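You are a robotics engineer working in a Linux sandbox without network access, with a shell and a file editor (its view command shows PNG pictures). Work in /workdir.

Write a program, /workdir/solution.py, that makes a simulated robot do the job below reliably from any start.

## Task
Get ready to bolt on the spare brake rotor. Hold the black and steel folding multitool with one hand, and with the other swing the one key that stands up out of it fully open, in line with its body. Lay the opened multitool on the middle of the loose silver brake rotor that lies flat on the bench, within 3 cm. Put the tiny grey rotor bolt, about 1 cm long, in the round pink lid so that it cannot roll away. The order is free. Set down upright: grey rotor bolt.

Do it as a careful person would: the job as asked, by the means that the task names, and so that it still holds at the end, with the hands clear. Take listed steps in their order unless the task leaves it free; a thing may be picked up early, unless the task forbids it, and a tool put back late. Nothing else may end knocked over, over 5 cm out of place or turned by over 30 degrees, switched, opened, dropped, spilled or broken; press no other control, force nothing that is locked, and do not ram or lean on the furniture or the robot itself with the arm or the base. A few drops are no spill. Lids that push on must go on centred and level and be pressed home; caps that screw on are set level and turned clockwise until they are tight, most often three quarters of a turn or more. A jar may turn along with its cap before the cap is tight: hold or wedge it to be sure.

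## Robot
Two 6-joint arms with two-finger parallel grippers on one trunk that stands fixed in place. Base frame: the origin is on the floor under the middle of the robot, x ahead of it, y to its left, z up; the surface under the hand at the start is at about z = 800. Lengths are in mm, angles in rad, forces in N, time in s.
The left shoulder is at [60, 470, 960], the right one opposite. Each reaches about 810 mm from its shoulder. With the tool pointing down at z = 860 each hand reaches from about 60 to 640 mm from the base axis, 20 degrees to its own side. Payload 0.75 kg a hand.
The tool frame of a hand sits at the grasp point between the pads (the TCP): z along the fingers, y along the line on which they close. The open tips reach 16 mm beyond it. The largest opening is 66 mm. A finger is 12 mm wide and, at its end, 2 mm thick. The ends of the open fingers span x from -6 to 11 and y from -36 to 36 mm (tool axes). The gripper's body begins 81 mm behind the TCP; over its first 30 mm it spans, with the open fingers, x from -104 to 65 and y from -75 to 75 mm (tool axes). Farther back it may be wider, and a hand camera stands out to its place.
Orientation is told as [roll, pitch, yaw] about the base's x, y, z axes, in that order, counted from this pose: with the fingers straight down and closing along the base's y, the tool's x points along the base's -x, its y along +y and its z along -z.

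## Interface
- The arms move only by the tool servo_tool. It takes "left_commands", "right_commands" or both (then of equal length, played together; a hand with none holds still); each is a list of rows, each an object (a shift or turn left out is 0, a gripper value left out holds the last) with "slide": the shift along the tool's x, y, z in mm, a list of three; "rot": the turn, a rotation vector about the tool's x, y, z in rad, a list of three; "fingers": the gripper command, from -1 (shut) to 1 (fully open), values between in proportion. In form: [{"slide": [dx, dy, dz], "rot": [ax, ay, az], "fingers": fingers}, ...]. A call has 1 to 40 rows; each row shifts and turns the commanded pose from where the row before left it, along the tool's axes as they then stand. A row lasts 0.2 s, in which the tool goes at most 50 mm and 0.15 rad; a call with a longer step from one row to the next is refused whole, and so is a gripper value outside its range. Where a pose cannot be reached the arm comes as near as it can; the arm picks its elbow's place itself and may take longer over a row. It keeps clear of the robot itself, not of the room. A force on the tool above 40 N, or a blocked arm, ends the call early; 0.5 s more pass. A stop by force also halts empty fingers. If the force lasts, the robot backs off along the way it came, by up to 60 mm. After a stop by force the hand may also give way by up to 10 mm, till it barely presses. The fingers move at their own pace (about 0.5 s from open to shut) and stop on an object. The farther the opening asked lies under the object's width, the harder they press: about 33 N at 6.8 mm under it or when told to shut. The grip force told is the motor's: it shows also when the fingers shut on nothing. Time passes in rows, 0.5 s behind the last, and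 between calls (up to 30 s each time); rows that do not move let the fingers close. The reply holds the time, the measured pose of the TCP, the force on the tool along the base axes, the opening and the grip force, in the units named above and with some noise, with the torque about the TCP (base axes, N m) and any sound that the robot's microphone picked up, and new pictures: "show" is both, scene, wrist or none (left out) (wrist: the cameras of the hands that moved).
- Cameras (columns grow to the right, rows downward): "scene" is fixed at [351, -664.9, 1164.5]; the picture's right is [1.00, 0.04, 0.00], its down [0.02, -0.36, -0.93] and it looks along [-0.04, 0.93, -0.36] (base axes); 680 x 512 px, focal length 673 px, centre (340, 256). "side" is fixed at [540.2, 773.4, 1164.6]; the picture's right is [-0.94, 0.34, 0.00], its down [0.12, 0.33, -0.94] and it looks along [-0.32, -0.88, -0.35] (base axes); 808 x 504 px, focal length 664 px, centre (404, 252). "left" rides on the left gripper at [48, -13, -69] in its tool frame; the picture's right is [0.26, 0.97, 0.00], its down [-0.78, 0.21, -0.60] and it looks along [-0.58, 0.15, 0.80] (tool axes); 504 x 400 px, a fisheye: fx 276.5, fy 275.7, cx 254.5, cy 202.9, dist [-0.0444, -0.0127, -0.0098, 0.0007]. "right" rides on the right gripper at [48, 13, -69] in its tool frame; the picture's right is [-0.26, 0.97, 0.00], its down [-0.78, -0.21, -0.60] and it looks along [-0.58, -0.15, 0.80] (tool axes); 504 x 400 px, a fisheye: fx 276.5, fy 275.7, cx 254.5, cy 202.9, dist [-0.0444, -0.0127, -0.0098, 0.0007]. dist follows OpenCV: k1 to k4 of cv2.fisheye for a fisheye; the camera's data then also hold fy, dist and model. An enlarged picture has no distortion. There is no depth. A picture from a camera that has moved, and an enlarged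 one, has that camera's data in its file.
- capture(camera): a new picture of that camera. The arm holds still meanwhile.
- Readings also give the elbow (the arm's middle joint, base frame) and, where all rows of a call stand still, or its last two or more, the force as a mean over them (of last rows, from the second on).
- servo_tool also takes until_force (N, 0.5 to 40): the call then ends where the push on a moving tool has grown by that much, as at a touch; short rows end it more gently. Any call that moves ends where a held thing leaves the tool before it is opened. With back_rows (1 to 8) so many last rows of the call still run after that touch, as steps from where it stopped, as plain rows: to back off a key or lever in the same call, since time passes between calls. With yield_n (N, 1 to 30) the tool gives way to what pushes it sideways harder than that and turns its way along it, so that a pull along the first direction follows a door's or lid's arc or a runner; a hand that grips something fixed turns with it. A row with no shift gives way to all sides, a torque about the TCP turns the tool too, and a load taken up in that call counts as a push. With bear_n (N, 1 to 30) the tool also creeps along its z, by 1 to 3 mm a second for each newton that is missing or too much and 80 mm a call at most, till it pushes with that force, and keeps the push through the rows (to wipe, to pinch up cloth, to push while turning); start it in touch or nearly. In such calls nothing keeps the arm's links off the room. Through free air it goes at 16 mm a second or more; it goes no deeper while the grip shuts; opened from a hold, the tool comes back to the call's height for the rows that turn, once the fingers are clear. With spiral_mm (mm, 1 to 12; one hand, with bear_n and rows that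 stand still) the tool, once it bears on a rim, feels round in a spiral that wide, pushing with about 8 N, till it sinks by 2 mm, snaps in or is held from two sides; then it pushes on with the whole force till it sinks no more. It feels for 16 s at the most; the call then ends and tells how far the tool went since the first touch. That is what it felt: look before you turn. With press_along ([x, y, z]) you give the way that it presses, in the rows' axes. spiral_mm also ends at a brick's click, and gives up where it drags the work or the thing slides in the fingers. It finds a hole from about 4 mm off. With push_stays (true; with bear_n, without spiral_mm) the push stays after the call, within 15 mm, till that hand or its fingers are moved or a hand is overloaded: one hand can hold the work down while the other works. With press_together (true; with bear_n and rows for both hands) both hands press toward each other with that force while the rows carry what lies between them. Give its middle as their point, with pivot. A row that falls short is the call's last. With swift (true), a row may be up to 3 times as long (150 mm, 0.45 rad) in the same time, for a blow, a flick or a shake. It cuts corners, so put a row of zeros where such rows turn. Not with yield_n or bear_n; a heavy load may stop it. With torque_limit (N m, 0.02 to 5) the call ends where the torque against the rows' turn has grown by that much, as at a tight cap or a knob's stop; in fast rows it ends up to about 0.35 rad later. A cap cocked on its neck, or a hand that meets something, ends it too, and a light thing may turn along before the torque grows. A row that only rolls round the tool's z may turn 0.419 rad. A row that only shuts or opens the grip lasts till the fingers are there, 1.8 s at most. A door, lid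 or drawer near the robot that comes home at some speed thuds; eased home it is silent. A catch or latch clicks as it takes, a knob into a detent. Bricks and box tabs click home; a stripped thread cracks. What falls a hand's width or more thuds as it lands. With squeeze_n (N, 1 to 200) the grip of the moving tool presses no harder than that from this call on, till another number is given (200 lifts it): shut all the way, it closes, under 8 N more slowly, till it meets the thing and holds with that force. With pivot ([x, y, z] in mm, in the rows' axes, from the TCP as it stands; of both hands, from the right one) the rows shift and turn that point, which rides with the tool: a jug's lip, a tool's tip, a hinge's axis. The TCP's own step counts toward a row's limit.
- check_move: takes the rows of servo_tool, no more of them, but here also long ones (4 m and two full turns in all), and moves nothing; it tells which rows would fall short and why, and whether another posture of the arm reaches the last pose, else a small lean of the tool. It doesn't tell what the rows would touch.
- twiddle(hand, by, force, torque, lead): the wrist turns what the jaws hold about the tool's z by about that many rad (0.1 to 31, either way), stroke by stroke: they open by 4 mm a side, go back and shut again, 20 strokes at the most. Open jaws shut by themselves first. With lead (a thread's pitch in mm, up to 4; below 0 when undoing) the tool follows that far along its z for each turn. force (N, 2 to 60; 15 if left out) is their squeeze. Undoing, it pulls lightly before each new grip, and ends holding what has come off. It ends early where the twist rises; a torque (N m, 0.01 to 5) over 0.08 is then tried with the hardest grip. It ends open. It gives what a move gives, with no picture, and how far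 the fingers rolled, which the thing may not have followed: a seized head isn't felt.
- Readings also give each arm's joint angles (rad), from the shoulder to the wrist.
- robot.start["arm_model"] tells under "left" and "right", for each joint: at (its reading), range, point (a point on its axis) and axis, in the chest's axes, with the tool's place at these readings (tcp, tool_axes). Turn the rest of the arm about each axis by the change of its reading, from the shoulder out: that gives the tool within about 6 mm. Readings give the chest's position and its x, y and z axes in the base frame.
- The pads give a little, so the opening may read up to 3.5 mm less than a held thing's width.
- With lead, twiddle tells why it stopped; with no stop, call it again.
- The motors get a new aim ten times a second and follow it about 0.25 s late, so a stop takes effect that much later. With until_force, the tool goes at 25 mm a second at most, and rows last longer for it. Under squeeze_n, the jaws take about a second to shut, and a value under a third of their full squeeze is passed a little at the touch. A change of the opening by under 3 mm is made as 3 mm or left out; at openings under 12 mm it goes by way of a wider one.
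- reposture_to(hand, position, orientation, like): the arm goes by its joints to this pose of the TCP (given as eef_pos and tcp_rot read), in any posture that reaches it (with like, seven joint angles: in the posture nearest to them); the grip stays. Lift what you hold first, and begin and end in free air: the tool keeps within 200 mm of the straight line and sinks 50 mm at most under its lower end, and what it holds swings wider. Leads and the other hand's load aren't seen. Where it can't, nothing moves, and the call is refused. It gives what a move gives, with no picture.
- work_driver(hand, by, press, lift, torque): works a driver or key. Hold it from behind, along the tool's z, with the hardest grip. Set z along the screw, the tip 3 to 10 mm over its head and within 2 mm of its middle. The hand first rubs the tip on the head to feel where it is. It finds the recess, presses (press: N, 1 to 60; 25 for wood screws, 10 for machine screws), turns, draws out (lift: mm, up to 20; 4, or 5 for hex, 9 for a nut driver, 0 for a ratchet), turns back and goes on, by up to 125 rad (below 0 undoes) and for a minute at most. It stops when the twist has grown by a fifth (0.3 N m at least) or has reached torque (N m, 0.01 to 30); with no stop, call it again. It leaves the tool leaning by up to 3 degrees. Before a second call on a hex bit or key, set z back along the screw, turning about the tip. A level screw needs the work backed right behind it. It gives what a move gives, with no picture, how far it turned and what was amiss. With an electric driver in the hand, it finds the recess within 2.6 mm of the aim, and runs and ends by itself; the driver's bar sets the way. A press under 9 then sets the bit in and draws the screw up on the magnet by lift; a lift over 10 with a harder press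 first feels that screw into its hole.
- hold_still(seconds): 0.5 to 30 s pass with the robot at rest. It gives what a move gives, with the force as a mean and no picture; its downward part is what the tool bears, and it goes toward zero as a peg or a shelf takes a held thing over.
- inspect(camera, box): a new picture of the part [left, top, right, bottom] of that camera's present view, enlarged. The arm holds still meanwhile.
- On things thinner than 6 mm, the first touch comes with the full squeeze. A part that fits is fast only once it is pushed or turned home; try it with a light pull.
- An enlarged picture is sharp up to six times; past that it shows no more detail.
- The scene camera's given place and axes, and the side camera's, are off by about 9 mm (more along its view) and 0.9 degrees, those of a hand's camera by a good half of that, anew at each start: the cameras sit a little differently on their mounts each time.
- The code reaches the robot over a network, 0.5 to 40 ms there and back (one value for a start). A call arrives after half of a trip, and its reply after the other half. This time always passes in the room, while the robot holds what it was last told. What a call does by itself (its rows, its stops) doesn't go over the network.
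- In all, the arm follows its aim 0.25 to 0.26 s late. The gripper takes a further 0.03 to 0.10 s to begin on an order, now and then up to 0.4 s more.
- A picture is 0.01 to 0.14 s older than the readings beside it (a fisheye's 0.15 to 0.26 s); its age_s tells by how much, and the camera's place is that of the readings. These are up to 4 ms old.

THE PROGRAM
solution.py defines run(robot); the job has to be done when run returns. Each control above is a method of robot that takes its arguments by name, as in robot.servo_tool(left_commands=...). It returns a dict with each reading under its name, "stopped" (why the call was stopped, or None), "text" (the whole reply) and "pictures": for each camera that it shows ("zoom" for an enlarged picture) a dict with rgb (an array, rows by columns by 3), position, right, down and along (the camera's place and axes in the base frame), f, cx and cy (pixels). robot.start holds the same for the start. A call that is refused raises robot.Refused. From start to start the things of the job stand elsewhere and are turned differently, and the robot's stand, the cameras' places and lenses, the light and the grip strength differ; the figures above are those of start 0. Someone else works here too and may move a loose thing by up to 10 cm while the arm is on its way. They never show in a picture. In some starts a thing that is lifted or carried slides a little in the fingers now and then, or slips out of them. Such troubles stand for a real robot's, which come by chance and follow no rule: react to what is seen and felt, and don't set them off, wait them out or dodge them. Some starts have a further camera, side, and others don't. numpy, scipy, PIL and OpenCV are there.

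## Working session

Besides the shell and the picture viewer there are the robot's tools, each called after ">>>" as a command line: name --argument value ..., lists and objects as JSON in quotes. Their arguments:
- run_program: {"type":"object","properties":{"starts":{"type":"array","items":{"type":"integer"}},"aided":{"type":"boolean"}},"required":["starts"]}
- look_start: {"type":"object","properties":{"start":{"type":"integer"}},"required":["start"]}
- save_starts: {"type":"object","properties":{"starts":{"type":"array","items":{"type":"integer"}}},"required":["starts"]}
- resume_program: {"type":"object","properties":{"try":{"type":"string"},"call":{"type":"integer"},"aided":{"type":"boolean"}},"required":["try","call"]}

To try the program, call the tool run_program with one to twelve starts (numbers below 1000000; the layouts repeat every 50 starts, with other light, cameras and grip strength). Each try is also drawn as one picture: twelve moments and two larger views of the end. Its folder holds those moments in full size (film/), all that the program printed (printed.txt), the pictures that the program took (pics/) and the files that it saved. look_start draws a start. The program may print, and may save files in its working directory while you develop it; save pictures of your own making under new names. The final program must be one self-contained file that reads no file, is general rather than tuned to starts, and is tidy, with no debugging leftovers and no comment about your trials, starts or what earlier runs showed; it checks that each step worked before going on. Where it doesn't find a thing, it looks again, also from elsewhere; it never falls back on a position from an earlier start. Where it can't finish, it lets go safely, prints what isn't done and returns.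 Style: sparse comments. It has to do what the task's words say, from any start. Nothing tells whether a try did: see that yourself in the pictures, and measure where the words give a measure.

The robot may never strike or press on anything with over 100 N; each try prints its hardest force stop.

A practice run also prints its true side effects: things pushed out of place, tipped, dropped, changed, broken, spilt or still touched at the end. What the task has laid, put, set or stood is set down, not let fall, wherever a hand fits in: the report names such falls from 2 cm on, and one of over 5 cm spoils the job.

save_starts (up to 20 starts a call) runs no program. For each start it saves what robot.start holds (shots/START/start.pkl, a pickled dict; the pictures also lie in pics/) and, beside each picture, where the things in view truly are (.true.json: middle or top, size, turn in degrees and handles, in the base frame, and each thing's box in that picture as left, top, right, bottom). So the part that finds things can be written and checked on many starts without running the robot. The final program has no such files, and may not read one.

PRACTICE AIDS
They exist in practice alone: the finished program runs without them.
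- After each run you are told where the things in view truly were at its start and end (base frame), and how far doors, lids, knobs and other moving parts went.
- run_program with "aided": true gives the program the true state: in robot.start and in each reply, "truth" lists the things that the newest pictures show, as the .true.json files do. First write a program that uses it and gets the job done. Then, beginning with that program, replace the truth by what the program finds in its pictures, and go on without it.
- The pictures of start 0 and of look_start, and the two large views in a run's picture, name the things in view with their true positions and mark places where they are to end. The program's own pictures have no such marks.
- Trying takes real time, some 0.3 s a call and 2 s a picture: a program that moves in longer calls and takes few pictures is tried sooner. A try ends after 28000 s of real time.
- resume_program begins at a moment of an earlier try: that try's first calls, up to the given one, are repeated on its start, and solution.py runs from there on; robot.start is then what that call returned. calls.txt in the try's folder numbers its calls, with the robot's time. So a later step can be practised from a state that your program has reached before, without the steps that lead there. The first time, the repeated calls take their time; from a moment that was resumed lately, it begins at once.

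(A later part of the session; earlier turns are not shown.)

>>> run_program --starts '[17,18,19,20,22,23,25,26,27,31,33,29]' --aided true

```text
start 17: the program ran to its end; ended at 351 s after 239 calls; force stops 0; side effects: none; picture: runs/028_start17/film.png
truly, at the start (base frame, mm): folding multitool middle [490.0, -31.0, 807.0], turned -90.0 degrees; star key middle [498.0, -57.0, 821.0], turned to 70.0 degrees (shut 0.0, open 180.0); slotted brake rotor middle [408.0, 289.0, 801.0], turned 122.0 degrees; spare bolt middle [483.0, -126.0, 805.0], turned -67.0 degrees; pink lid top [326.0, -22.0, 802.0], turned 174.0 degrees; pink tub lid middle [326.0, -22.0, 806.0], turned 174.0 degrees; three millimetre key middle [476.0, -50.0, 807.0], turned to -0.0 degrees (shut 0.0, open 180.0); four millimetre key middle [482.0, -16.0, 807.0], turned to -0.0 degrees (shut 0.0, open 180.0); cross-head key middle [487.0, -49.0, 807.0], turned to -0.0 degrees (shut 0.0, open 180.0); five millimetre key middle [493.0, -18.0, 807.0], turned to -0.0 degrees (shut 0.0, open 180.0); thinnest hex key middle [503.0, -9.0, 807.0], turned to -0.0 degrees (shut 0.0, open 180.0)
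truly, at the end (base frame, mm): folding multitool middle [408.0, 299.0, 809.0], turned -87.0 degrees; star key middle [419.0, 254.0, 809.0], turned to 180.0 degrees (shut 0.0, open 180.0); slotted brake rotor middle [409.0, 288.0, 801.0], turned 122.0 degrees; spare bolt middle [310.0, -35.0, 807.0], turned 98.0 degrees; pink lid top [320.0, -18.0, 802.0], turned 174.0 degrees; four millimetre key middle [399.0, 314.0, 809.0], turned to -0.0 degrees (shut 0.0, open 180.0); five millimetre key middle [410.0, 312.0, 809.0], turned to -0.0 degrees (shut 0.0, open 180.0); thinnest hex key middle [420.0, 321.0, 809.0], turned to -0.0 degrees (shut 0.0, open 180.0); three millimetre key middle [396.0, 279.0, 809.0], turned to -0.0 degrees (shut 0.0, open 180.0); cross-head key middle [406.0, 281.0, 809.0], turned to -0.0 degrees (shut 0.0, open 180.0); pink rag middle [624.0, -424.0, 816.0], its own corners [[625.0, -274.0, 803.0], [603.0, -524.0, 803.0], [605.0, -567.0, 806.0], [737.0, -359.0, 808.0]], 38% lying open; green star driver middle [380.0, 829.0, 806.0], turned -90.0 degrees
truly, parts that move: star key turns from 0 (shut) to 180 (open) degrees: 70 at the start, 70 to 180 on the way, 180 at the end; three millimetre key turns from 0 (shut) to 180 (open) degrees: -0 at the start, -0 to -0 on the way, -0 at the end; four millimetre key turns from 0 (shut) to 180 (open) degrees: -0 at the start, -0 to -0 on the way, -0 at the end; cross-head key turns from 0 (shut) to 180 (open) degrees: -0 at the start, -0 to -0 on the way, -0 at the end; five millimetre key turns from 0 (shut) to 180 (open) degrees: -0 at the start, -0 to -0 on the way, -0 at the end; thinnest hex key turns from 0 (shut) to 180 (open) degrees: -0 at the start, -0 to -0 on the way, -0 at the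 end; pliers handle turns from 0 (shut) to 32 (open) degrees: 0 at the start, 0 to 0 on the way, 0 at the end

start 18: the program ran to its end; ended at 333 s after 223 calls; force stops 0; side effects: none; picture: runs/028_start18/film.png
truly, at the start (base frame, mm): folding multitool middle [537.0, -31.0, 807.0], turned -90.0 degrees; star key middle [545.0, -57.0, 821.0], turned to 70.0 degrees (shut 0.0, open 180.0); slotted brake rotor middle [362.0, 235.0, 801.0], turned 119.0 degrees; spare bolt middle [470.0, -228.0, 805.0], turned 118.0 degrees; pink lid top [311.0, -240.0, 802.0], turned 92.0 degrees; pink tub lid middle [311.0, -240.0, 806.0], turned 92.0 degrees; four millimetre key middle [529.0, -16.0, 807.0], turned to -0.0 degrees (shut 0.0, open 180.0); five millimetre key middle [540.0, -19.0, 807.0], turned to -0.0 degrees (shut 0.0, open 180.0); three millimetre key middle [523.0, -50.0, 807.0], turned to -0.0 degrees (shut 0.0, open 180.0); thinnest hex key middle [550.0, -10.0, 807.0], turned to -0.0 degrees (shut 0.0, open 180.0); cross-head key middle [534.0, -49.0, 807.0], turned to -0.0 degrees (shut 0.0, open 180.0); pink rag middle [624.0, -474.0, 816.0], its own corners [[625.0, -324.0, 803.0], [603.0, -574.0, 803.0], [605.0, -617.0, 806.0], [737.0, -409.0, 808.0]], 38% lying open; combination pliers middle [761.0, -407.0, 805.0], turned -173.0 degrees; pliers handle middle [757.0, -425.0, 805.0], turned to 0.0 degrees (shut 0.0, open 32.0); long cap bolt middle [786.0, -449.0, 803.0], turned -167.0 degrees; headset top cap middle [762.0, -495.0, 803.0], turned -90.0 degrees
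truly, at the end (base frame, mm): folding multitool middle [364.0, 244.0, 809.0], turned -97.0 degrees; star key middle [367.0, 198.0, 809.0], turned to 180.0 degrees (shut 0.0, open 180.0); slotted brake rotor middle [362.0, 235.0, 801.0], turned 119.0 degrees; spare bolt middle [296.0, -254.0, 807.0], turned 129.0 degrees; pink lid top [311.0, -239.0, 802.0], turned 92.0 degrees; four millimetre key middle [358.0, 260.0, 809.0], turned to -0.0 degrees (shut 0.0, open 180.0); five millimetre key middle [368.0, 256.0, 809.0], turned to -0.0 degrees (shut 0.0, open 180.0); thinnest hex key middle [380.0, 264.0, 809.0], turned to -0.0 degrees (shut 0.0, open 180.0); pink tub lid middle [311.0, -239.0, 806.0], turned 92.0 degrees; three millimetre key middle [349.0, 227.0, 809.0], turned to -0.0 degrees (shut 0.0, open 180.0); cross-head key middle [360.0, 227.0, 809.0], turned to -0.0 degrees (shut 0.0, open 180.0); green star driver middle [380.0, 779.0, 806.0], turned -90.0 degrees; pink rag middle [624.0, -474.0, 816.0], its own corners [[625.0, -324.0, 803.0], [603.0, -574.0, 803.0], [605.0, -617.0, 806.0], [737.0, -409.0, 808.0]], 38% lying open
truly, parts that move: star key turns from 0 (shut) to 180 (open) degrees: 70 at the start, 70 to 180 on the way, 180 at the end; four millimetre key turns from 0 (shut) to 180 (open) degrees: -0 at the start, -0 to -0 on the way, -0 at the end; five millimetre key turns from 0 (shut) to 180 (open) degrees: -0 at the start, -0 to -0 on the way, -0 at the end; three millimetre key turns from 0 (shut) to 180 (open) degrees: -0 at the start, -0 to -0 on the way, -0 at the end; thinnest hex key turns from 0 (shut) to 180 (open) degrees: -0 at the start, -0 to -0 on the way, -0 at the end; cross-head key turns from 0 (shut) to 180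 (open) degrees: -0 at the start, -0 to -0 on the way, -0 at the end; pliers handle turns from 0 (shut) to 32 (open) degrees: 0 at the start, 0 to 0 on the way, 0 at the end

start 19: the program ran to its end; ended at 339 s after 226 calls; force stops 0; side effects: none; picture: runs/028_start19/film.png
truly, at the start (base frame, mm): folding multitool middle [490.0, 63.0, 807.0], turned -90.0 degrees; star key middle [498.0, 37.0, 821.0], turned to 70.0 degrees (shut 0.0, open 180.0); slotted brake rotor middle [361.0, 245.0, 801.0], turned 34.0 degrees; spare bolt middle [529.0, -224.0, 805.0], turned 37.0 degrees; pink lid top [340.0, -206.0, 802.0], turned -53.0 degrees; four millimetre key middle [482.0, 78.0, 807.0], turned to -0.0 degrees (shut 0.0, open 180.0); five millimetre key middle [493.0, 76.0, 807.0], turned to -0.0 degrees (shut 0.0, open 180.0); three millimetre key middle [477.0, 44.0, 807.0], turned to -0.0 degrees (shut 0.0, open 180.0); thinnest hex key middle [504.0, 85.0, 807.0], turned to -0.0 degrees (shut 0.0, open 180.0); cross-head key middle [487.0, 45.0, 807.0], turned to -0.0 degrees (shut 0.0, open 180.0); pink tub lid middle [340.0, -206.0, 806.0], turned -53.0 degrees
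truly, at the end (base frame, mm): folding multitool middle [364.0, 250.0, 809.0], turned -94.0 degrees; star key middle [369.0, 204.0, 809.0], turned to 180.0 degrees (shut 0.0, open 180.0); slotted brake rotor middle [361.0, 245.0, 801.0], turned 35.0 degrees; spare bolt middle [324.0, -220.0, 807.0], turned 8.0 degrees; pink lid top [340.0, -206.0, 802.0], turned -53.0 degrees; four millimetre key middle [357.0, 266.0, 809.0], turned to -0.0 degrees (shut 0.0, open 180.0); five millimetre key middle [368.0, 262.0, 809.0], turned to -0.0 degrees (shut 0.0, open 180.0); thinnest hex key middle [379.0, 271.0, 809.0], turned to -0.0 degrees (shut 0.0, open 180.0); three millimetre key middle [349.0, 232.0, 809.0], turned to -0.0 degrees (shut 0.0, open 180.0); cross-head key middle [360.0, 233.0, 809.0], turned to -0.0 degrees (shut 0.0, open 180.0); pink tub lid middle [340.0, -206.0, 806.0], turned -53.0 degrees; pink rag middle [624.0, -424.0, 816.0], its own corners [[625.0, -274.0, 803.0], [603.0, -524.0, 803.0], [605.0, -567.0, 806.0], [737.0, -359.0, 808.0]], 38% lying open; green star driver middle [380.0, 829.0, 806.0], turned -90.0 degrees; grey shop towel middle [379.0, -800.0, 806.0], its own corners [[238.0, -649.0, 805.0], [252.0, -946.0, 803.0], [507.0, -951.0, 807.0], [518.0, -653.0, 803.0]], 89% lying open
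truly, parts that move: star key turns from 0 (shut) to 180 (open) degrees: 70 at the start, 70 to 180 on the way, 180 at the end; four millimetre key turns from 0 (shut) to 180 (open) degrees: -0 at the start, -0 to -0 on the way, -0 at the end; five millimetre key turns from 0 (shut) to 180 (open) degrees: -0 at the start, -0 to -0 on the way, -0 at the end; three millimetre key turns from 0 (shut) to 180 (open) degrees: -0 at the start, -0 to -0 on the way, -0 at the end; thinnest hex key turns from 0 (shut) to 180 (open) degrees: -0 at the start, -0 to -0 on the way, -0 at the end; cross-head key turns from 0 (shut) to 180 (open) degrees: -0 at the start, -0 to -0 on the way, -0 at the end; pliers handle turns from 0 (shut) to 32 (open) degrees: 0 at the start, 0 to 0 on the way, 0 at the end

start 20: the program ran to its end; ended at 331 s after 218 calls; force stops 0; side effects: none; picture: runs/028_start20/film.png
truly, at the start (base frame, mm): folding multitool middle [536.0, 49.0, 807.0], turned -90.0 degrees; star key middle [544.0, 23.0, 821.0], turned to 70.0 degrees (shut 0.0, open 180.0); slotted brake rotor middle [399.0, 251.0, 801.0], turned 58.0 degrees; spare bolt middle [506.0, -171.0, 805.0], turned -112.0 degrees; pink lid top [365.0, -166.0, 802.0], turned -90.0 degrees; pink tub lid middle [365.0, -166.0, 806.0], turned -90.0 degrees; four millimetre key middle [528.0, 64.0, 807.0], turned to -0.0 degrees (shut 0.0, open 180.0); five millimetre key middle [539.0, 61.0, 807.0], turned to -0.0 degrees (shut 0.0, open 180.0); thinnest hex key middle [550.0, 70.0, 807.0], turned to -0.0 degrees (shut 0.0, open 180.0); three millimetre key middle [523.0, 30.0, 807.0], turned to -0.0 degrees (shut 0.0, open 180.0); cross-head key middle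 [533.0, 31.0, 807.0], turned to -0.0 degrees (shut 0.0, open 180.0)
truly, at the end (base frame, mm): folding multitool middle [400.0, 258.0, 809.0], turned -94.0 degrees; star key middle [405.0, 212.0, 809.0], turned to 180.0 degrees (shut 0.0, open 180.0); slotted brake rotor middle [399.0, 251.0, 801.0], turned 58.0 degrees; spare bolt middle [349.0, -178.0, 807.0], turned -145.0 degrees; pink lid top [366.0, -165.0, 802.0], turned -90.0 degrees; four millimetre key middle [394.0, 274.0, 809.0], turned to -0.0 degrees (shut 0.0, open 180.0); five millimetre key middle [404.0, 271.0, 809.0], turned to -0.0 degrees (shut 0.0, open 180.0); thinnest hex key middle [415.0, 279.0, 809.0], turned to -0.0 degrees (shut 0.0, open 180.0); three millimetre key middle [386.0, 240.0, 809.0], turned to -0.0 degrees (shut 0.0, open 180.0); cross-head key middle [397.0, 241.0, 809.0], turned to -0.0 degrees (shut 0.0, open 180.0); pink tub lid middle [366.0, -165.0, 806.0], turned -90.0 degrees; green star driver middle [430.0, 779.0, 806.0], turned -90.0 degrees; pink rag middle [674.0, -474.0, 816.0], its own corners [[675.0, -324.0, 803.0], [653.0, -574.0, 803.0], [655.0, -617.0, 806.0], [787.0, -409.0, 808.0]], 38% lying open
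truly, parts that move: star key turns from 0 (shut) to 180 (open) degrees: 70 at the start, 70 to 180 on the way, 180 at the end; four millimetre key turns from 0 (shut) to 180 (open) degrees: -0 at the start, -0 to -0 on the way, -0 at the end; five millimetre key turns from 0 (shut) to 180 (open) degrees: -0 at the start, -0 to -0 on the way, -0 at the end; thinnest hex key turns from 0 (shut) to 180 (open) degrees: -0 at the start, -0 to -0 on the way, -0 at the end; three millimetre key turns from 0 (shut) to 180 (open) degrees: -0 at the start, -0 to -0 on the way, -0 at the end; cross-head key turns from 0 (shut) to 180 (open) degrees: -0 at the start, -0 to -0 on the way, -0 at the end; pliers handle turns from 0 (shut) to 32 (open) degrees: 0 at the start, 0 to 0 on the way, 0 at the end

start 22: the program ran to its end; ended at 280 s after 191 calls; force stops 0; side effects: none; picture: runs/028_start22/film.png
truly, at the start (base frame, mm): folding multitool middle [522.0, -26.0, 807.0], turned -90.0 degrees; star key middle [530.0, -52.0, 821.0], turned to 70.0 degrees (shut 0.0, open 180.0); slotted brake rotor middle [313.0, 167.0, 801.0], turned 151.0 degrees; spare bolt middle [480.0, -241.0, 805.0], turned 86.0 degrees; pink lid top [344.0, -189.0, 802.0], turned 76.0 degrees; pink tub lid middle [344.0, -189.0, 806.0], turned 76.0 degrees; three millimetre key middle [508.0, -45.0, 807.0], turned to -0.0 degrees (shut 0.0, open 180.0); four millimetre key middle [514.0, -11.0, 807.0], turned to -0.0 degrees (shut 0.0, open 180.0); cross-head key middle [519.0, -44.0, 807.0], turned to -0.0 degrees (shut 0.0, open 180.0); five millimetre key middle [525.0, -14.0, 807.0], turned to -0.0 degrees (shut 0.0, open 180.0); thinnest hex key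 middle [535.0, -5.0, 807.0], turned to -0.0 degrees (shut 0.0, open 180.0)
truly, at the end (base frame, mm): folding multitool middle [317.0, 172.0, 809.0], turned -111.0 degrees; star key middle [308.0, 126.0, 809.0], turned to 180.0 degrees (shut 0.0, open 180.0); slotted brake rotor middle [313.0, 167.0, 801.0], turned 151.0 degrees; spare bolt middle [329.0, -204.0, 807.0], turned 105.0 degrees; pink lid top [344.0, -189.0, 802.0], turned 76.0 degrees; four millimetre key middle [315.0, 189.0, 809.0], turned to -0.0 degrees (shut 0.0, open 180.0); thinnest hex key middle [337.0, 187.0, 809.0], turned to -0.0 degrees (shut 0.0, open 180.0); five millimetre key middle [324.0, 182.0, 809.0], turned to -0.0 degrees (shut 0.0, open 180.0); pink tub lid middle [344.0, -189.0, 806.0], turned 76.0 degrees; three millimetre key middle [297.0, 159.0, 809.0], turned to -0.0 degrees (shut 0.0, open 180.0); cross-head key middle [308.0, 156.0, 809.0], turned to -0.0 degrees (shut 0.0, open 180.0); green star driver middle [380.0, 779.0, 806.0], turned -90.0 degrees; pink rag middle [624.0, -474.0, 816.0], its own corners [[625.0, -324.0, 803.0], [603.0, -574.0, 803.0], [605.0, -617.0, 806.0], [737.0, -409.0, 808.0]], 38% lying open
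truly, parts that move: star key turns from 0 (shut) to 180 (open) degrees: 70 at the start, 70 to 180 on the way, 180 at the end; three millimetre key turns from 0 (shut) to 180 (open) degrees: -0 at the start, -0 to -0 on the way, -0 at the end; four millimetre key turns from 0 (shut) to 180 (open) degrees: -0 at the start, -0 to -0 on the way, -0 at the end; cross-head key turns from 0 (shut) to 180 (open) degrees: -0 at the start, -0 to -0 on the way, -0 at the end; five millimetre key turns from 0 (shut) to 180 (open) degrees: -0 at the start, -0 to -0 on the way, -0 at the end; thinnest hex key turns from 0 (shut) to 180 (open) degrees: -0 at the start, -0 to -0 on the way, -0 at the end; pliers handle turns from 0 (shut) to 32 (open) degrees: 0 at the start, 0 to 0 on the way, 0 at the end; mountain bike axle turns from 0 (shut) to 360 (open) degrees: -0 at the start, -0 to -0 on the way, -0 at the end

start 23: the program ran to its end; ended at 292 s after 194 calls; force stops 0; side effects: none; picture: runs/028_start23/film.png
truly, at the start (base frame, mm): folding multitool middle [475.0, -40.0, 807.0], turned -90.0 degrees; star key middle [483.0, -66.0, 821.0], turned to 70.0 degrees (shut 0.0, open 180.0); slotted brake rotor middle [358.0, 249.0, 801.0], turned 179.0 degrees; spare bolt middle [531.0, -205.0, 805.0], turned -162.0 degrees; pink lid top [320.0, -53.0, 802.0], turned 5.0 degrees; pink tub lid middle [320.0, -53.0, 806.0], turned 5.0 degrees; four millimetre key middle [467.0, -25.0, 807.0], turned to -0.0 degrees (shut 0.0, open 180.0); five millimetre key middle [478.0, -27.0, 807.0], turned to -0.0 degrees (shut 0.0, open 180.0); thinnest hex key middle [488.0, -18.0, 807.0], turned to -0.0 degrees (shut 0.0, open 180.0);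 three millimetre key middle [461.0, -59.0, 807.0], turned to -0.0 degrees (shut 0.0, open 180.0); cross-head key middle [472.0, -58.0, 807.0], turned to -0.0 degrees (shut 0.0, open 180.0); pink rag middle [624.0, -424.0, 816.0], its own corners [[625.0, -274.0, 803.0], [603.0, -524.0, 803.0], [605.0, -567.0, 806.0], [737.0, -359.0, 808.0]], 38% lying open
truly, at the end (base frame, mm): folding multitool middle [361.0, 258.0, 809.0], turned -96.0 degrees; star key middle [364.0, 212.0, 809.0], turned to 180.0 degrees (shut 0.0, open 180.0); slotted brake rotor middle [358.0, 249.0, 801.0], turned 179.0 degrees; spare bolt middle [308.0, -72.0, 807.0], turned -134.0 degrees; pink lid top [320.0, -53.0, 802.0], turned 5.0 degrees; four millimetre key middle [354.0, 274.0, 809.0], turned to -0.0 degrees (shut 0.0, open 180.0); thinnest hex key middle [376.0, 278.0, 809.0], turned to -0.0 degrees (shut 0.0, open 180.0); five millimetre key middle [365.0, 270.0, 809.0], turned to -0.0 degrees (shut 0.0, open 180.0); three millimetre key middle [345.0, 240.0, 809.0], turned to -0.0 degrees (shut 0.0, open 180.0); cross-head key middle [356.0, 241.0, 809.0], turned to -0.0 degrees (shut 0.0, open 180.0); pink rag middle [624.0, -424.0, 816.0], its own corners [[625.0, -274.0, 803.0], [603.0, -524.0, 803.0], [605.0, -567.0, 806.0], [737.0, -359.0, 808.0]], 38% lying open; pink tub lid middle [320.0, -53.0, 806.0], turned 5.0 degrees; green star driver middle [380.0, 829.0, 806.0], turned -90.0 degrees
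truly, parts that move: star key turns from 0 (shut) to 180 (open) degrees: 70 at the start, 70 to 180 on the way, 180 at the end; four millimetre key turns from 0 (shut) to 180 (open) degrees: -0 at the start, -0 to -0 on the way, -0 at the end; five millimetre key turns from 0 (shut) to 180 (open) degrees: -0 at the start, -0 to -0 on the way, -0 at the end; thinnest hex key turns from 0 (shut) to 180 (open) degrees: -0 at the start, -0 to -0 on the way, -0 at the end; three millimetre key turns from 0 (shut) to 180 (open) degrees: -0 at the start, -0 to -0 on the way, -0 at the end; cross-head key turns from 0 (shut) to 180 (open) degrees: -0 at the start, -0 to -0 on the way, -0 at the end; pliers handle turns from 0 (shut) to 32 (open) degrees: 0 at the start, 0 to 0 on the way, 0 at the end

start 25: the program ran to its end; ended at 344 s after 222 calls; force stops 0; side effects: none; picture: runs/028_start25/film.png
truly, at the start (base frame, mm): folding multitool middle [503.0, 104.0, 807.0], turned -90.0 degrees; star key middle [511.0, 78.0, 821.0], turned to 70.0 degrees (shut 0.0, open 180.0); slotted brake rotor middle [310.0, 162.0, 801.0], turned -14.0 degrees; spare bolt middle [531.0, -173.0, 805.0], turned -65.0 degrees; pink lid top [311.0, -74.0, 802.0], turned -178.0 degrees; pink tub lid middle [311.0, -74.0, 806.0], turned -178.0 degrees; four millimetre key middle [495.0, 119.0, 807.0], turned to -0.0 degrees (shut 0.0, open 180.0); three millimetre key middle [490.0, 85.0, 807.0], turned to -0.0 degrees (shut 0.0, open 180.0); five millimetre key middle [506.0, 117.0, 807.0], turned to -0.0 degrees (shut 0.0, open 180.0); cross-head key middle [500.0, 86.0, 807.0], turned to -0.0 degrees (shut 0.0, open 180.0); thinnest hex key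 middle [516.0, 126.0, 807.0], turned to -0.0 degrees (shut 0.0, open 180.0)
truly, at the end (base frame, mm): folding multitool middle [312.0, 170.0, 809.0], turned -100.0 degrees; star key middle [312.0, 124.0, 809.0], turned to 180.0 degrees (shut 0.0, open 180.0); slotted brake rotor middle [310.0, 162.0, 801.0], turned -14.0 degrees; spare bolt middle [303.0, -91.0, 807.0], turned -84.0 degrees; pink lid top [311.0, -74.0, 802.0], turned -178.0 degrees; four millimetre key middle [307.0, 187.0, 809.0], turned to -0.0 degrees (shut 0.0, open 180.0); thinnest hex key middle [329.0, 189.0, 809.0], turned to -0.0 degrees (shut 0.0, open 180.0); five millimetre key middle [317.0, 182.0, 809.0], turned to -0.0 degrees (shut 0.0, open 180.0); three millimetre key middle [296.0, 154.0, 809.0], turned to -0.0 degrees (shut 0.0, open 180.0); cross-head key middle [307.0, 153.0, 809.0], turned to -0.0 degrees (shut 0.0, open 180.0); pink rag middle [624.0, -424.0, 816.0], its own corners [[625.0, -273.0, 803.0], [603.0, -524.0, 803.0], [606.0, -567.0, 806.0], [737.0, -358.0, 808.0]], 38% lying open; pink tub lid middle [311.0, -74.0, 806.0], turned -178.0 degrees; green star driver middle [380.0, 829.0, 806.0], turned -90.0 degrees; grey shop towel middle [379.0, -800.0, 806.0], its own corners [[238.0, -649.0, 805.0], [252.0, -946.0, 803.0], [507.0, -950.0, 807.0], [518.0, -653.0, 803.0]], 89% lying open
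truly, parts that move: star key turns from 0 (shut) to 180 (open) degrees: 70 at the start, 70 to 180 on the way, 180 at the end; four millimetre key turns from 0 (shut) to 180 (open) degrees: -0 at the start, -0 to -0 on the way, -0 at the end; three millimetre key turns from 0 (shut) to 180 (open) degrees: -0 at the start, -0 to -0 on the way, -0 at the end; five millimetre key turns from 0 (shut) to 180 (open) degrees: -0 at the start, -0 to -0 on the way, -0 at the end; cross-head key turns from 0 (shut) to 180 (open) degrees: -0 at the start, -0 to -0 on the way, -0 at the end; thinnest hex key turns from 0 (shut) to 180 (open) degrees: -0 at the start, -0 to -0 on the way, -0 at the end; pliers handle turns from 0 (shut) to 32 (open) degrees: 0 at the start, 0 to 0 on the way, 0 at the end

start 26: the program ran to its end; ended at 524 s after 338 calls; force stops 0; side effects: none; picture: runs/028_start26/film.png
truly, at the start (base frame, mm): folding multitool middle [531.0, -40.0, 807.0], turned -90.0 degrees; star key middle [539.0, -66.0, 821.0], turned to 70.0 degrees (shut 0.0, open 180.0); slotted brake rotor middle [495.0, 142.0, 801.0], turned -89.0 degrees; spare bolt middle [501.0, -241.0, 805.0], turned -91.0 degrees; pink lid top [330.0, -56.0, 802.0], turned 100.0 degrees; pink tub lid middle [330.0, -56.0, 806.0], turned 100.0 degrees; four millimetre key middle [523.0, -25.0, 807.0], turned to -0.0 degrees (shut 0.0, open 180.0); five millimetre key middle [534.0, -28.0, 807.0], turned to -0.0 degrees (shut 0.0, open 180.0); thinnest hex key middle [544.0, -19.0, 807.0], turned to -0.0 degrees (shut 0.0, open 180.0); three millimetre key middle [517.0, -59.0, 807.0], turned to -0.0 degrees (shut 0.0, open 180.0); cross-head key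 middle [528.0, -58.0, 807.0], turned to -0.0 degrees (shut 0.0, open 180.0); pink rag middle [624.0, -424.0, 816.0], its own corners [[625.0, -274.0, 803.0], [603.0, -524.0, 803.0], [605.0, -567.0, 806.0], [737.0, -359.0, 808.0]], 38% lying open
truly, at the end (base frame, mm): folding multitool middle [497.0, 147.0, 809.0], turned -97.0 degrees; star key middle [500.0, 100.0, 809.0], turned to 180.0 degrees (shut 0.0, open 180.0); slotted brake rotor middle [496.0, 142.0, 801.0], turned -88.0 degrees; spare bolt middle [321.0, -81.0, 807.0], turned -135.0 degrees; pink lid top [330.0, -55.0, 802.0], turned 100.0 degrees; four millimetre key middle [491.0, 163.0, 809.0], turned to -0.0 degrees (shut 0.0, open 180.0); five millimetre key middle [502.0, 159.0, 809.0], turned to -0.0 degrees (shut 0.0, open 180.0); thinnest hex key middle [513.0, 167.0, 809.0], turned to -0.0 degrees (shut 0.0, open 180.0); three millimetre key middle [482.0, 129.0, 809.0], turned to -0.0 degrees (shut 0.0, open 180.0); pink rag middle [624.0, -424.0, 816.0], its own corners [[625.0, -274.0, 803.0], [603.0, -524.0, 803.0], [605.0, -567.0, 806.0], [737.0, -359.0, 808.0]], 38% lying open; cross-head key middle [493.0, 130.0, 809.0], turned to -0.0 degrees (shut 0.0, open 180.0); pink tub lid middle [330.0, -55.0, 806.0], turned 100.0 degrees; green star driver middle [380.0, 829.0, 806.0], turned -90.0 degrees; grey shop towel middle [379.0, -800.0, 806.0], its own corners [[238.0, -649.0, 805.0], [252.0, -946.0, 803.0], [507.0, -951.0, 807.0], [518.0, -653.0, 803.0]], 89% lying open
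truly, parts that move: star key turns from 0 (shut) to 180 (open) degrees: 70 at the start, 70 to 180 on the way, 180 at the end; four millimetre key turns from 0 (shut) to 180 (open) degrees: -0 at the start, -0 to -0 on the way, -0 at the end; five millimetre key turns from 0 (shut) to 180 (open) degrees: -0 at the start, -0 to -0 on the way, -0 at the end; thinnest hex key turns from 0 (shut) to 180 (open) degrees: -0 at the start, -0 to -0 on the way, -0 at the end; three millimetre key turns from 0 (shut) to 180 (open) degrees: -0 at the start, -0 to -0 on the way, -0 at the end; cross-head key turns from 0 (shut) to 180 (open) degrees: -0 at the start, -0 to -0 on the way, -0 at the end; pliers handle turns from 0 (shut) to 32 (open) degrees: 0 at the start, 0 to 0 on the way, 0 at the end

start 27: the program ran to its end; ended at 351 s after 228 calls; force stops 0; side effects: none; picture: runs/028_start27/film.png
truly, at the start (base frame, mm): folding multitool middle [522.0, -90.0, 807.0], turned -90.0 degrees; star key middle [530.0, -116.0, 821.0], turned to 70.0 degrees (shut 0.0, open 180.0); slotted brake rotor middle [369.0, 195.0, 801.0], turned 176.0 degrees; spare bolt middle [377.0, -306.0, 805.0], turned -149.0 degrees; pink lid top [337.0, -45.0, 802.0], turned -85.0 degrees; pink tub lid middle [337.0, -45.0, 806.0], turned -85.0 degrees; four millimetre key middle [514.0, -75.0, 807.0], turned to -0.0 degrees (shut 0.0, open 180.0); five millimetre key middle [525.0, -78.0, 807.0], turned to -0.0 degrees (shut 0.0, open 180.0); thinnest hex key middle [535.0, -69.0, 807.0], turned to -0.0 degrees (shut 0.0, open 180.0); three millimetre key middle [508.0, -109.0, 807.0], turned to -0.0 degrees (shut 0.0, open 180.0); cross-head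 key middle [519.0, -108.0, 807.0], turned to -0.0 degrees (shut 0.0, open 180.0)
truly, at the end (base frame, mm): folding multitool middle [370.0, 203.0, 809.0], turned -90.0 degrees; star key middle [378.0, 157.0, 809.0], turned to 180.0 degrees (shut 0.0, open 180.0); slotted brake rotor middle [369.0, 195.0, 801.0], turned 176.0 degrees; spare bolt middle [326.0, -63.0, 807.0], turned -119.0 degrees; pink lid top [337.0, -46.0, 802.0], turned -85.0 degrees; four millimetre key middle [362.0, 218.0, 809.0], turned to -0.0 degrees (shut 0.0, open 180.0); thinnest hex key middle [384.0, 224.0, 809.0], turned to -0.0 degrees (shut 0.0, open 180.0); five millimetre key middle [373.0, 215.0, 809.0], turned to -0.0 degrees (shut 0.0, open 180.0); three millimetre key middle [357.0, 183.0, 809.0], turned to -0.0 degrees (shut 0.0, open 180.0); cross-head key middle [368.0, 185.0, 809.0], turned to -0.0 degrees (shut 0.0, open 180.0); pink rag middle [624.0, -424.0, 816.0], its own corners [[625.0, -274.0, 803.0], [603.0, -524.0, 803.0], [605.0, -567.0, 806.0], [737.0, -359.0, 808.0]], 38% lying open; pink tub lid middle [337.0, -46.0, 806.0], turned -85.0 degrees; green star driver middle [380.0, 829.0, 806.0], turned -90.0 degrees
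truly, parts that move: star key turns from 0 (shut) to 180 (open) degrees: 70 at the start, 70 to 180 on the way, 180 at the end; four millimetre key turns from 0 (shut) to 180 (open) degrees: -0 at the start, -0 to -0 on the way, -0 at the end; five millimetre key turns from 0 (shut) to 180 (open) degrees: -0 at the start, -0 to -0 on the way, -0 at the end; thinnest hex key turns from 0 (shut) to 180 (open) degrees: -0 at the start, -0 to -0 on the way, -0 at the end; three millimetre key turns from 0 (shut) to 180 (open) degrees: -0 at the start, -0 to -0 on the way, -0 at the end; cross-head key turns from 0 (shut) to 180 (open) degrees: -0 at the start, -0 to -0 on the way, -0 at the end; pliers handle turns from 0 (shut) to 32 (open) degrees: 0 at the start, 0 to 0 on the way, 0 at the end

start 31: the program ran to its end; ended at 346 s after 231 calls; force stops 0; side effects: none; picture: runs/028_start31/film.png
truly, at the start (base frame, mm): folding multitool middle [530.0, 101.0, 807.0], turned -90.0 degrees; star key middle [538.0, 75.0, 821.0], turned to 70.0 degrees (shut 0.0, open 180.0); slotted brake rotor middle [314.0, 260.0, 801.0], turned -143.0 degrees; spare bolt middle [398.0, -207.0, 805.0], turned 38.0 degrees; pink lid top [329.0, -33.0, 802.0], turned -115.0 degrees; pink tub lid middle [329.0, -33.0, 806.0], turned -115.0 degrees; four millimetre key middle [522.0, 116.0, 807.0], turned to -0.0 degrees (shut 0.0, open 180.0); five millimetre key middle [533.0, 114.0, 807.0], turned to -0.0 degrees (shut 0.0, open 180.0); thinnest hex key middle [543.0, 123.0, 807.0], turned to -0.0 degrees (shut 0.0, open 180.0); three millimetre key middle [517.0, 82.0, 807.0], turned to -0.0 degrees (shut 0.0, open 180.0); cross-head key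 middle [527.0, 83.0, 807.0], turned to -0.0 degrees (shut 0.0, open 180.0)
truly, at the end (base frame, mm): folding multitool middle [315.0, 266.0, 809.0], turned -90.0 degrees; star key middle [324.0, 221.0, 809.0], turned to 180.0 degrees (shut 0.0, open 180.0); slotted brake rotor middle [314.0, 259.0, 801.0], turned -143.0 degrees; spare bolt middle [318.0, -50.0, 807.0], turned 57.0 degrees; pink lid top [329.0, -33.0, 802.0], turned -115.0 degrees; thinnest hex key middle [329.0, 288.0, 809.0], turned to -0.0 degrees (shut 0.0, open 180.0); four millimetre key middle [307.0, 282.0, 809.0], turned to -0.0 degrees (shut 0.0, open 180.0); five millimetre key middle [318.0, 279.0, 809.0], turned to -0.0 degrees (shut 0.0, open 180.0); cross-head key middle [313.0, 249.0, 809.0], turned to -0.0 degrees (shut 0.0, open 180.0); three millimetre key middle [302.0, 247.0, 809.0], turned to -0.0 degrees (shut 0.0, open 180.0); pink rag middle [624.0, -424.0, 816.0], its own corners [[625.0, -273.0, 803.0], [603.0, -524.0, 803.0], [606.0, -567.0, 806.0], [737.0, -358.0, 808.0]], 38% lying open; green star driver middle [380.0, 829.0, 806.0], turned -90.0 degrees; pink tub lid middle [329.0, -33.0, 806.0], turned -115.0 degrees
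truly, parts that move: star key turns from 0 (shut) to 180 (open) degrees: 70 at the start, 70 to 180 on the way, 180 at the end; four millimetre key turns from 0 (shut) to 180 (open) degrees: -0 at the start, -0 to -0 on the way, -0 at the end; five millimetre key turns from 0 (shut) to 180 (open) degrees: -0 at the start, -0 to -0 on the way, -0 at the end; thinnest hex key turns from 0 (shut) to 180 (open) degrees: -0 at the start, -0 to -0 on the way, -0 at the end; three millimetre key turns from 0 (shut) to 180 (open) degrees: -0 at the start, -0 to -0 on the way, -0 at the end; cross-head key turns from 0 (shut) to 180 (open) degrees: -0 at the start, -0 to -0 on the way, -0 at the end; pliers handle turns from 0 (shut) to 32 (open) degrees: 0 at the start, 0 to 0 on the way, 0 at the end; mountain bike axle turns from 0 (shut) to 360 (open) degrees: -0 at the start, -0 to -0 on the way, -0 at the end

start 33: the program ran to its end; ended at 389 s after 275 calls; force stops 0; side effects: none; picture: runs/028_start33/film.png
truly, at the start (base frame, mm): folding multitool middle [542.0, -84.0, 807.0], turned -90.0 degrees; star key middle [550.0, -110.0, 821.0], turned to 70.0 degrees (shut 0.0, open 180.0); slotted brake rotor middle [336.0, 210.0, 801.0], turned -27.0 degrees; spare bolt middle [446.0, -181.0, 805.0], turned -2.0 degrees; pink lid top [329.0, -19.0, 802.0], turned -90.0 degrees; three millimetre key middle [529.0, -103.0, 807.0], turned to -0.0 degrees (shut 0.0, open 180.0); cross-head key middle [539.0, -102.0, 807.0], turned to -0.0 degrees (shut 0.0, open 180.0); pink tub lid middle [329.0, -19.0, 806.0], turned -90.0 degrees; four millimetre key middle [534.0, -69.0, 807.0], turned to -0.0 degrees (shut 0.0, open 180.0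); five millimetre key middle [545.0, -71.0, 807.0], turned to -0.0 degrees (shut 0.0, open 180.0); thinnest hex key middle [555.0, -62.0, 807.0], turned to -0.0 degrees (shut 0.0, open 180.0); pink rag middle [624.0, -374.0, 816.0], its own corners [[625.0, -223.0, 803.0], [603.0, -474.0, 803.0], [606.0, -517.0, 806.0], [737.0, -308.0, 808.0]], 38% lying open; combination pliers middle [761.0, -307.0, 805.0], turned -173.0 degrees; pliers handle middle [758.0, -325.0, 805.0], turned to 0.0 degrees (shut 0.0, open 32.0); headset top cap middle [763.0, -395.0, 803.0], turned -90.0 degrees; long cap bolt middle [786.0, -348.0, 803.0], turned -167.0 degrees
truly, at the end (base frame, mm): folding multitool middle [338.0, 216.0, 809.0], turned -94.0 degrees; star key middle [343.0, 170.0, 809.0], turned to 180.0 degrees (shut 0.0, open 180.0); slotted brake rotor middle [336.0, 210.0, 801.0], turned -27.0 degrees; spare bolt middle [318.0, -40.0, 807.0], turned -95.0 degrees; pink lid top [330.0, -18.0, 802.0], turned -90.0 degrees; four millimetre key middle [331.0, 232.0, 809.0], turned to -0.0 degrees (shut 0.0, open 180.0); thinnest hex key middle [353.0, 237.0, 809.0], turned to -0.0 degrees (shut 0.0, open 180.0); five millimetre key middle [341.0, 229.0, 809.0], turned to -0.0 degrees (shut 0.0, open 180.0); three millimetre key middle [323.0, 198.0, 809.0], turned to -0.0 degrees (shut 0.0, open 180.0); cross-head key middle [334.0, 199.0, 809.0], turned to -0.0 degrees (shut 0.0, open 180.0); pink rag middle [624.0, -374.0, 816.0], its own corners [[625.0, -223.0, 803.0], [603.0, -474.0, 803.0], [606.0, -517.0, 806.0], [737.0, -308.0, 808.0]], 38% lying open; grey shop towel middle [379.0, -750.0, 806.0], its own corners [[238.0, -599.0, 805.0], [252.0, -896.0,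 803.0], [507.0, -900.0, 807.0], [518.0, -603.0, 803.0]], 89% lying open; pink tub lid middle [330.0, -18.0, 806.0], turned -90.0 degrees
truly, parts that move: star key turns from 0 (shut) to 180 (open) degrees: 70 at the start, 70 to 180 on the way, 180 at the end; three millimetre key turns from 0 (shut) to 180 (open) degrees: -0 at the start, -0 to -0 on the way, -0 at the end; cross-head key turns from 0 (shut) to 180 (open) degrees: -0 at the start, -0 to -0 on the way, -0 at the end; four millimetre key turns from 0 (shut) to 180 (open) degrees: -0 at the start, -0 to -0 on the way, -0 at the end; five millimetre key turns from 0 (shut) to 180 (open) degrees: -0 at the start, -0 to -0 on the way, -0 at the end; thinnest hex key turns from 0 (shut) to 180 (open) degrees: -0 at the start, -0 to -0 on the way, -0 at the end; pliers handle turns from 0 (shut) to 32 (open) degrees: 0 at the start, 0 to 0 on the way, 0 at the end

start 29: the program ran to its end; ended at 375 s after 246 calls; force stops 0; side effects: none; picture: runs/028_start29/film.png
truly, at the start (base frame, mm): folding multitool middle [563.0, -10.0, 807.0], turned -90.0 degrees; star key middle [571.0, -36.0, 821.0], turned to 70.0 degrees (shut 0.0, open 180.0); slotted brake rotor middle [401.0, 286.0, 801.0], turned -25.0 degrees; spare bolt middle [433.0, -269.0, 805.0], turned -91.0 degrees; pink lid top [378.0, -46.0, 802.0], turned 148.0 degrees; pink tub lid middle [378.0, -46.0, 806.0], turned 148.0 degrees; three millimetre key middle [549.0, -29.0, 807.0], turned to -0.0 degrees (shut 0.0, open 180.0); cross-head key middle [560.0, -28.0, 807.0], turned to -0.0 degrees (shut 0.0, open 180.0); four millimetre key middle [555.0, 5.0, 807.0], turned to -0.0 degrees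 (shut 0.0, open 180.0); five millimetre key middle [566.0, 2.0, 807.0], turned to -0.0 degrees (shut 0.0, open 180.0); thinnest hex key middle [577.0, 11.0, 807.0], turned to -0.0 degrees (shut 0.0, open 180.0); pink rag middle [674.0, -424.0, 816.0], its own corners [[675.0, -274.0, 803.0], [653.0, -524.0, 803.0], [655.0, -567.0, 806.0], [787.0, -359.0, 808.0]], 38% lying open
truly, at the end (base frame, mm): folding multitool middle [401.0, 293.0, 809.0], turned -88.0 degrees; star key middle [411.0, 247.0, 809.0], turned to 180.0 degrees (shut 0.0, open 180.0); slotted brake rotor middle [401.0, 286.0, 801.0], turned -25.0 degrees; spare bolt middle [366.0, -63.0, 807.0], turned -67.0 degrees; pink lid top [378.0, -46.0, 802.0], turned 148.0 degrees; four millimetre key middle [393.0, 308.0, 809.0], turned to -0.0 degrees (shut 0.0, open 180.0); five millimetre key middle [404.0, 306.0, 809.0], turned to -0.0 degrees (shut 0.0, open 180.0); thinnest hex key middle [414.0, 315.0, 809.0], turned to -0.0 degrees (shut 0.0, open 180.0); three millimetre key middle [388.0, 273.0, 809.0], turned to -0.0 degrees (shut 0.0, open 180.0); cross-head key middle [399.0, 275.0, 809.0], turned to -0.0 degrees (shut 0.0, open 180.0); pink tub lid middle [378.0, -46.0, 806.0], turned 148.0 degrees; pink rag middle [674.0, -424.0, 816.0], its own corners [[675.0, -274.0, 803.0], [653.0, -524.0, 803.0], [655.0, -567.0, 806.0], [787.0, -359.0, 808.0]], 38% lying open
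truly, parts that move: star key turns from 0 (shut) to 180 (open) degrees: 70 at the start, 69.7 to 180 on the way, 180 at the end; three millimetre key turns from 0 (shut) to 180 (open) degrees: -0 at the start, -0 to -0 on the way, -0 at the end; cross-head key turns from 0 (shut) to 180 (open) degrees: -0 at the start, -0 to -0 on the way, -0 at the end; four millimetre key turns from 0 (shut) to 180 (open) degrees: -0 at the start, -0 to -0 on the way, -0 at the end; five millimetre key turns from 0 (shut) to 180 (open) degrees: -0 at the start, -0 to -0 on the way, -0 at the end; thinnest hex key turns from 0 (shut) to 180 (open) degrees: -0 at the start, -0 to -0 on the way, -0 at the end; pliers handle turns from 0 (shut) to 32 (open) degrees: 0 at the start, 0 to 0 on the way, 0 at the end
```

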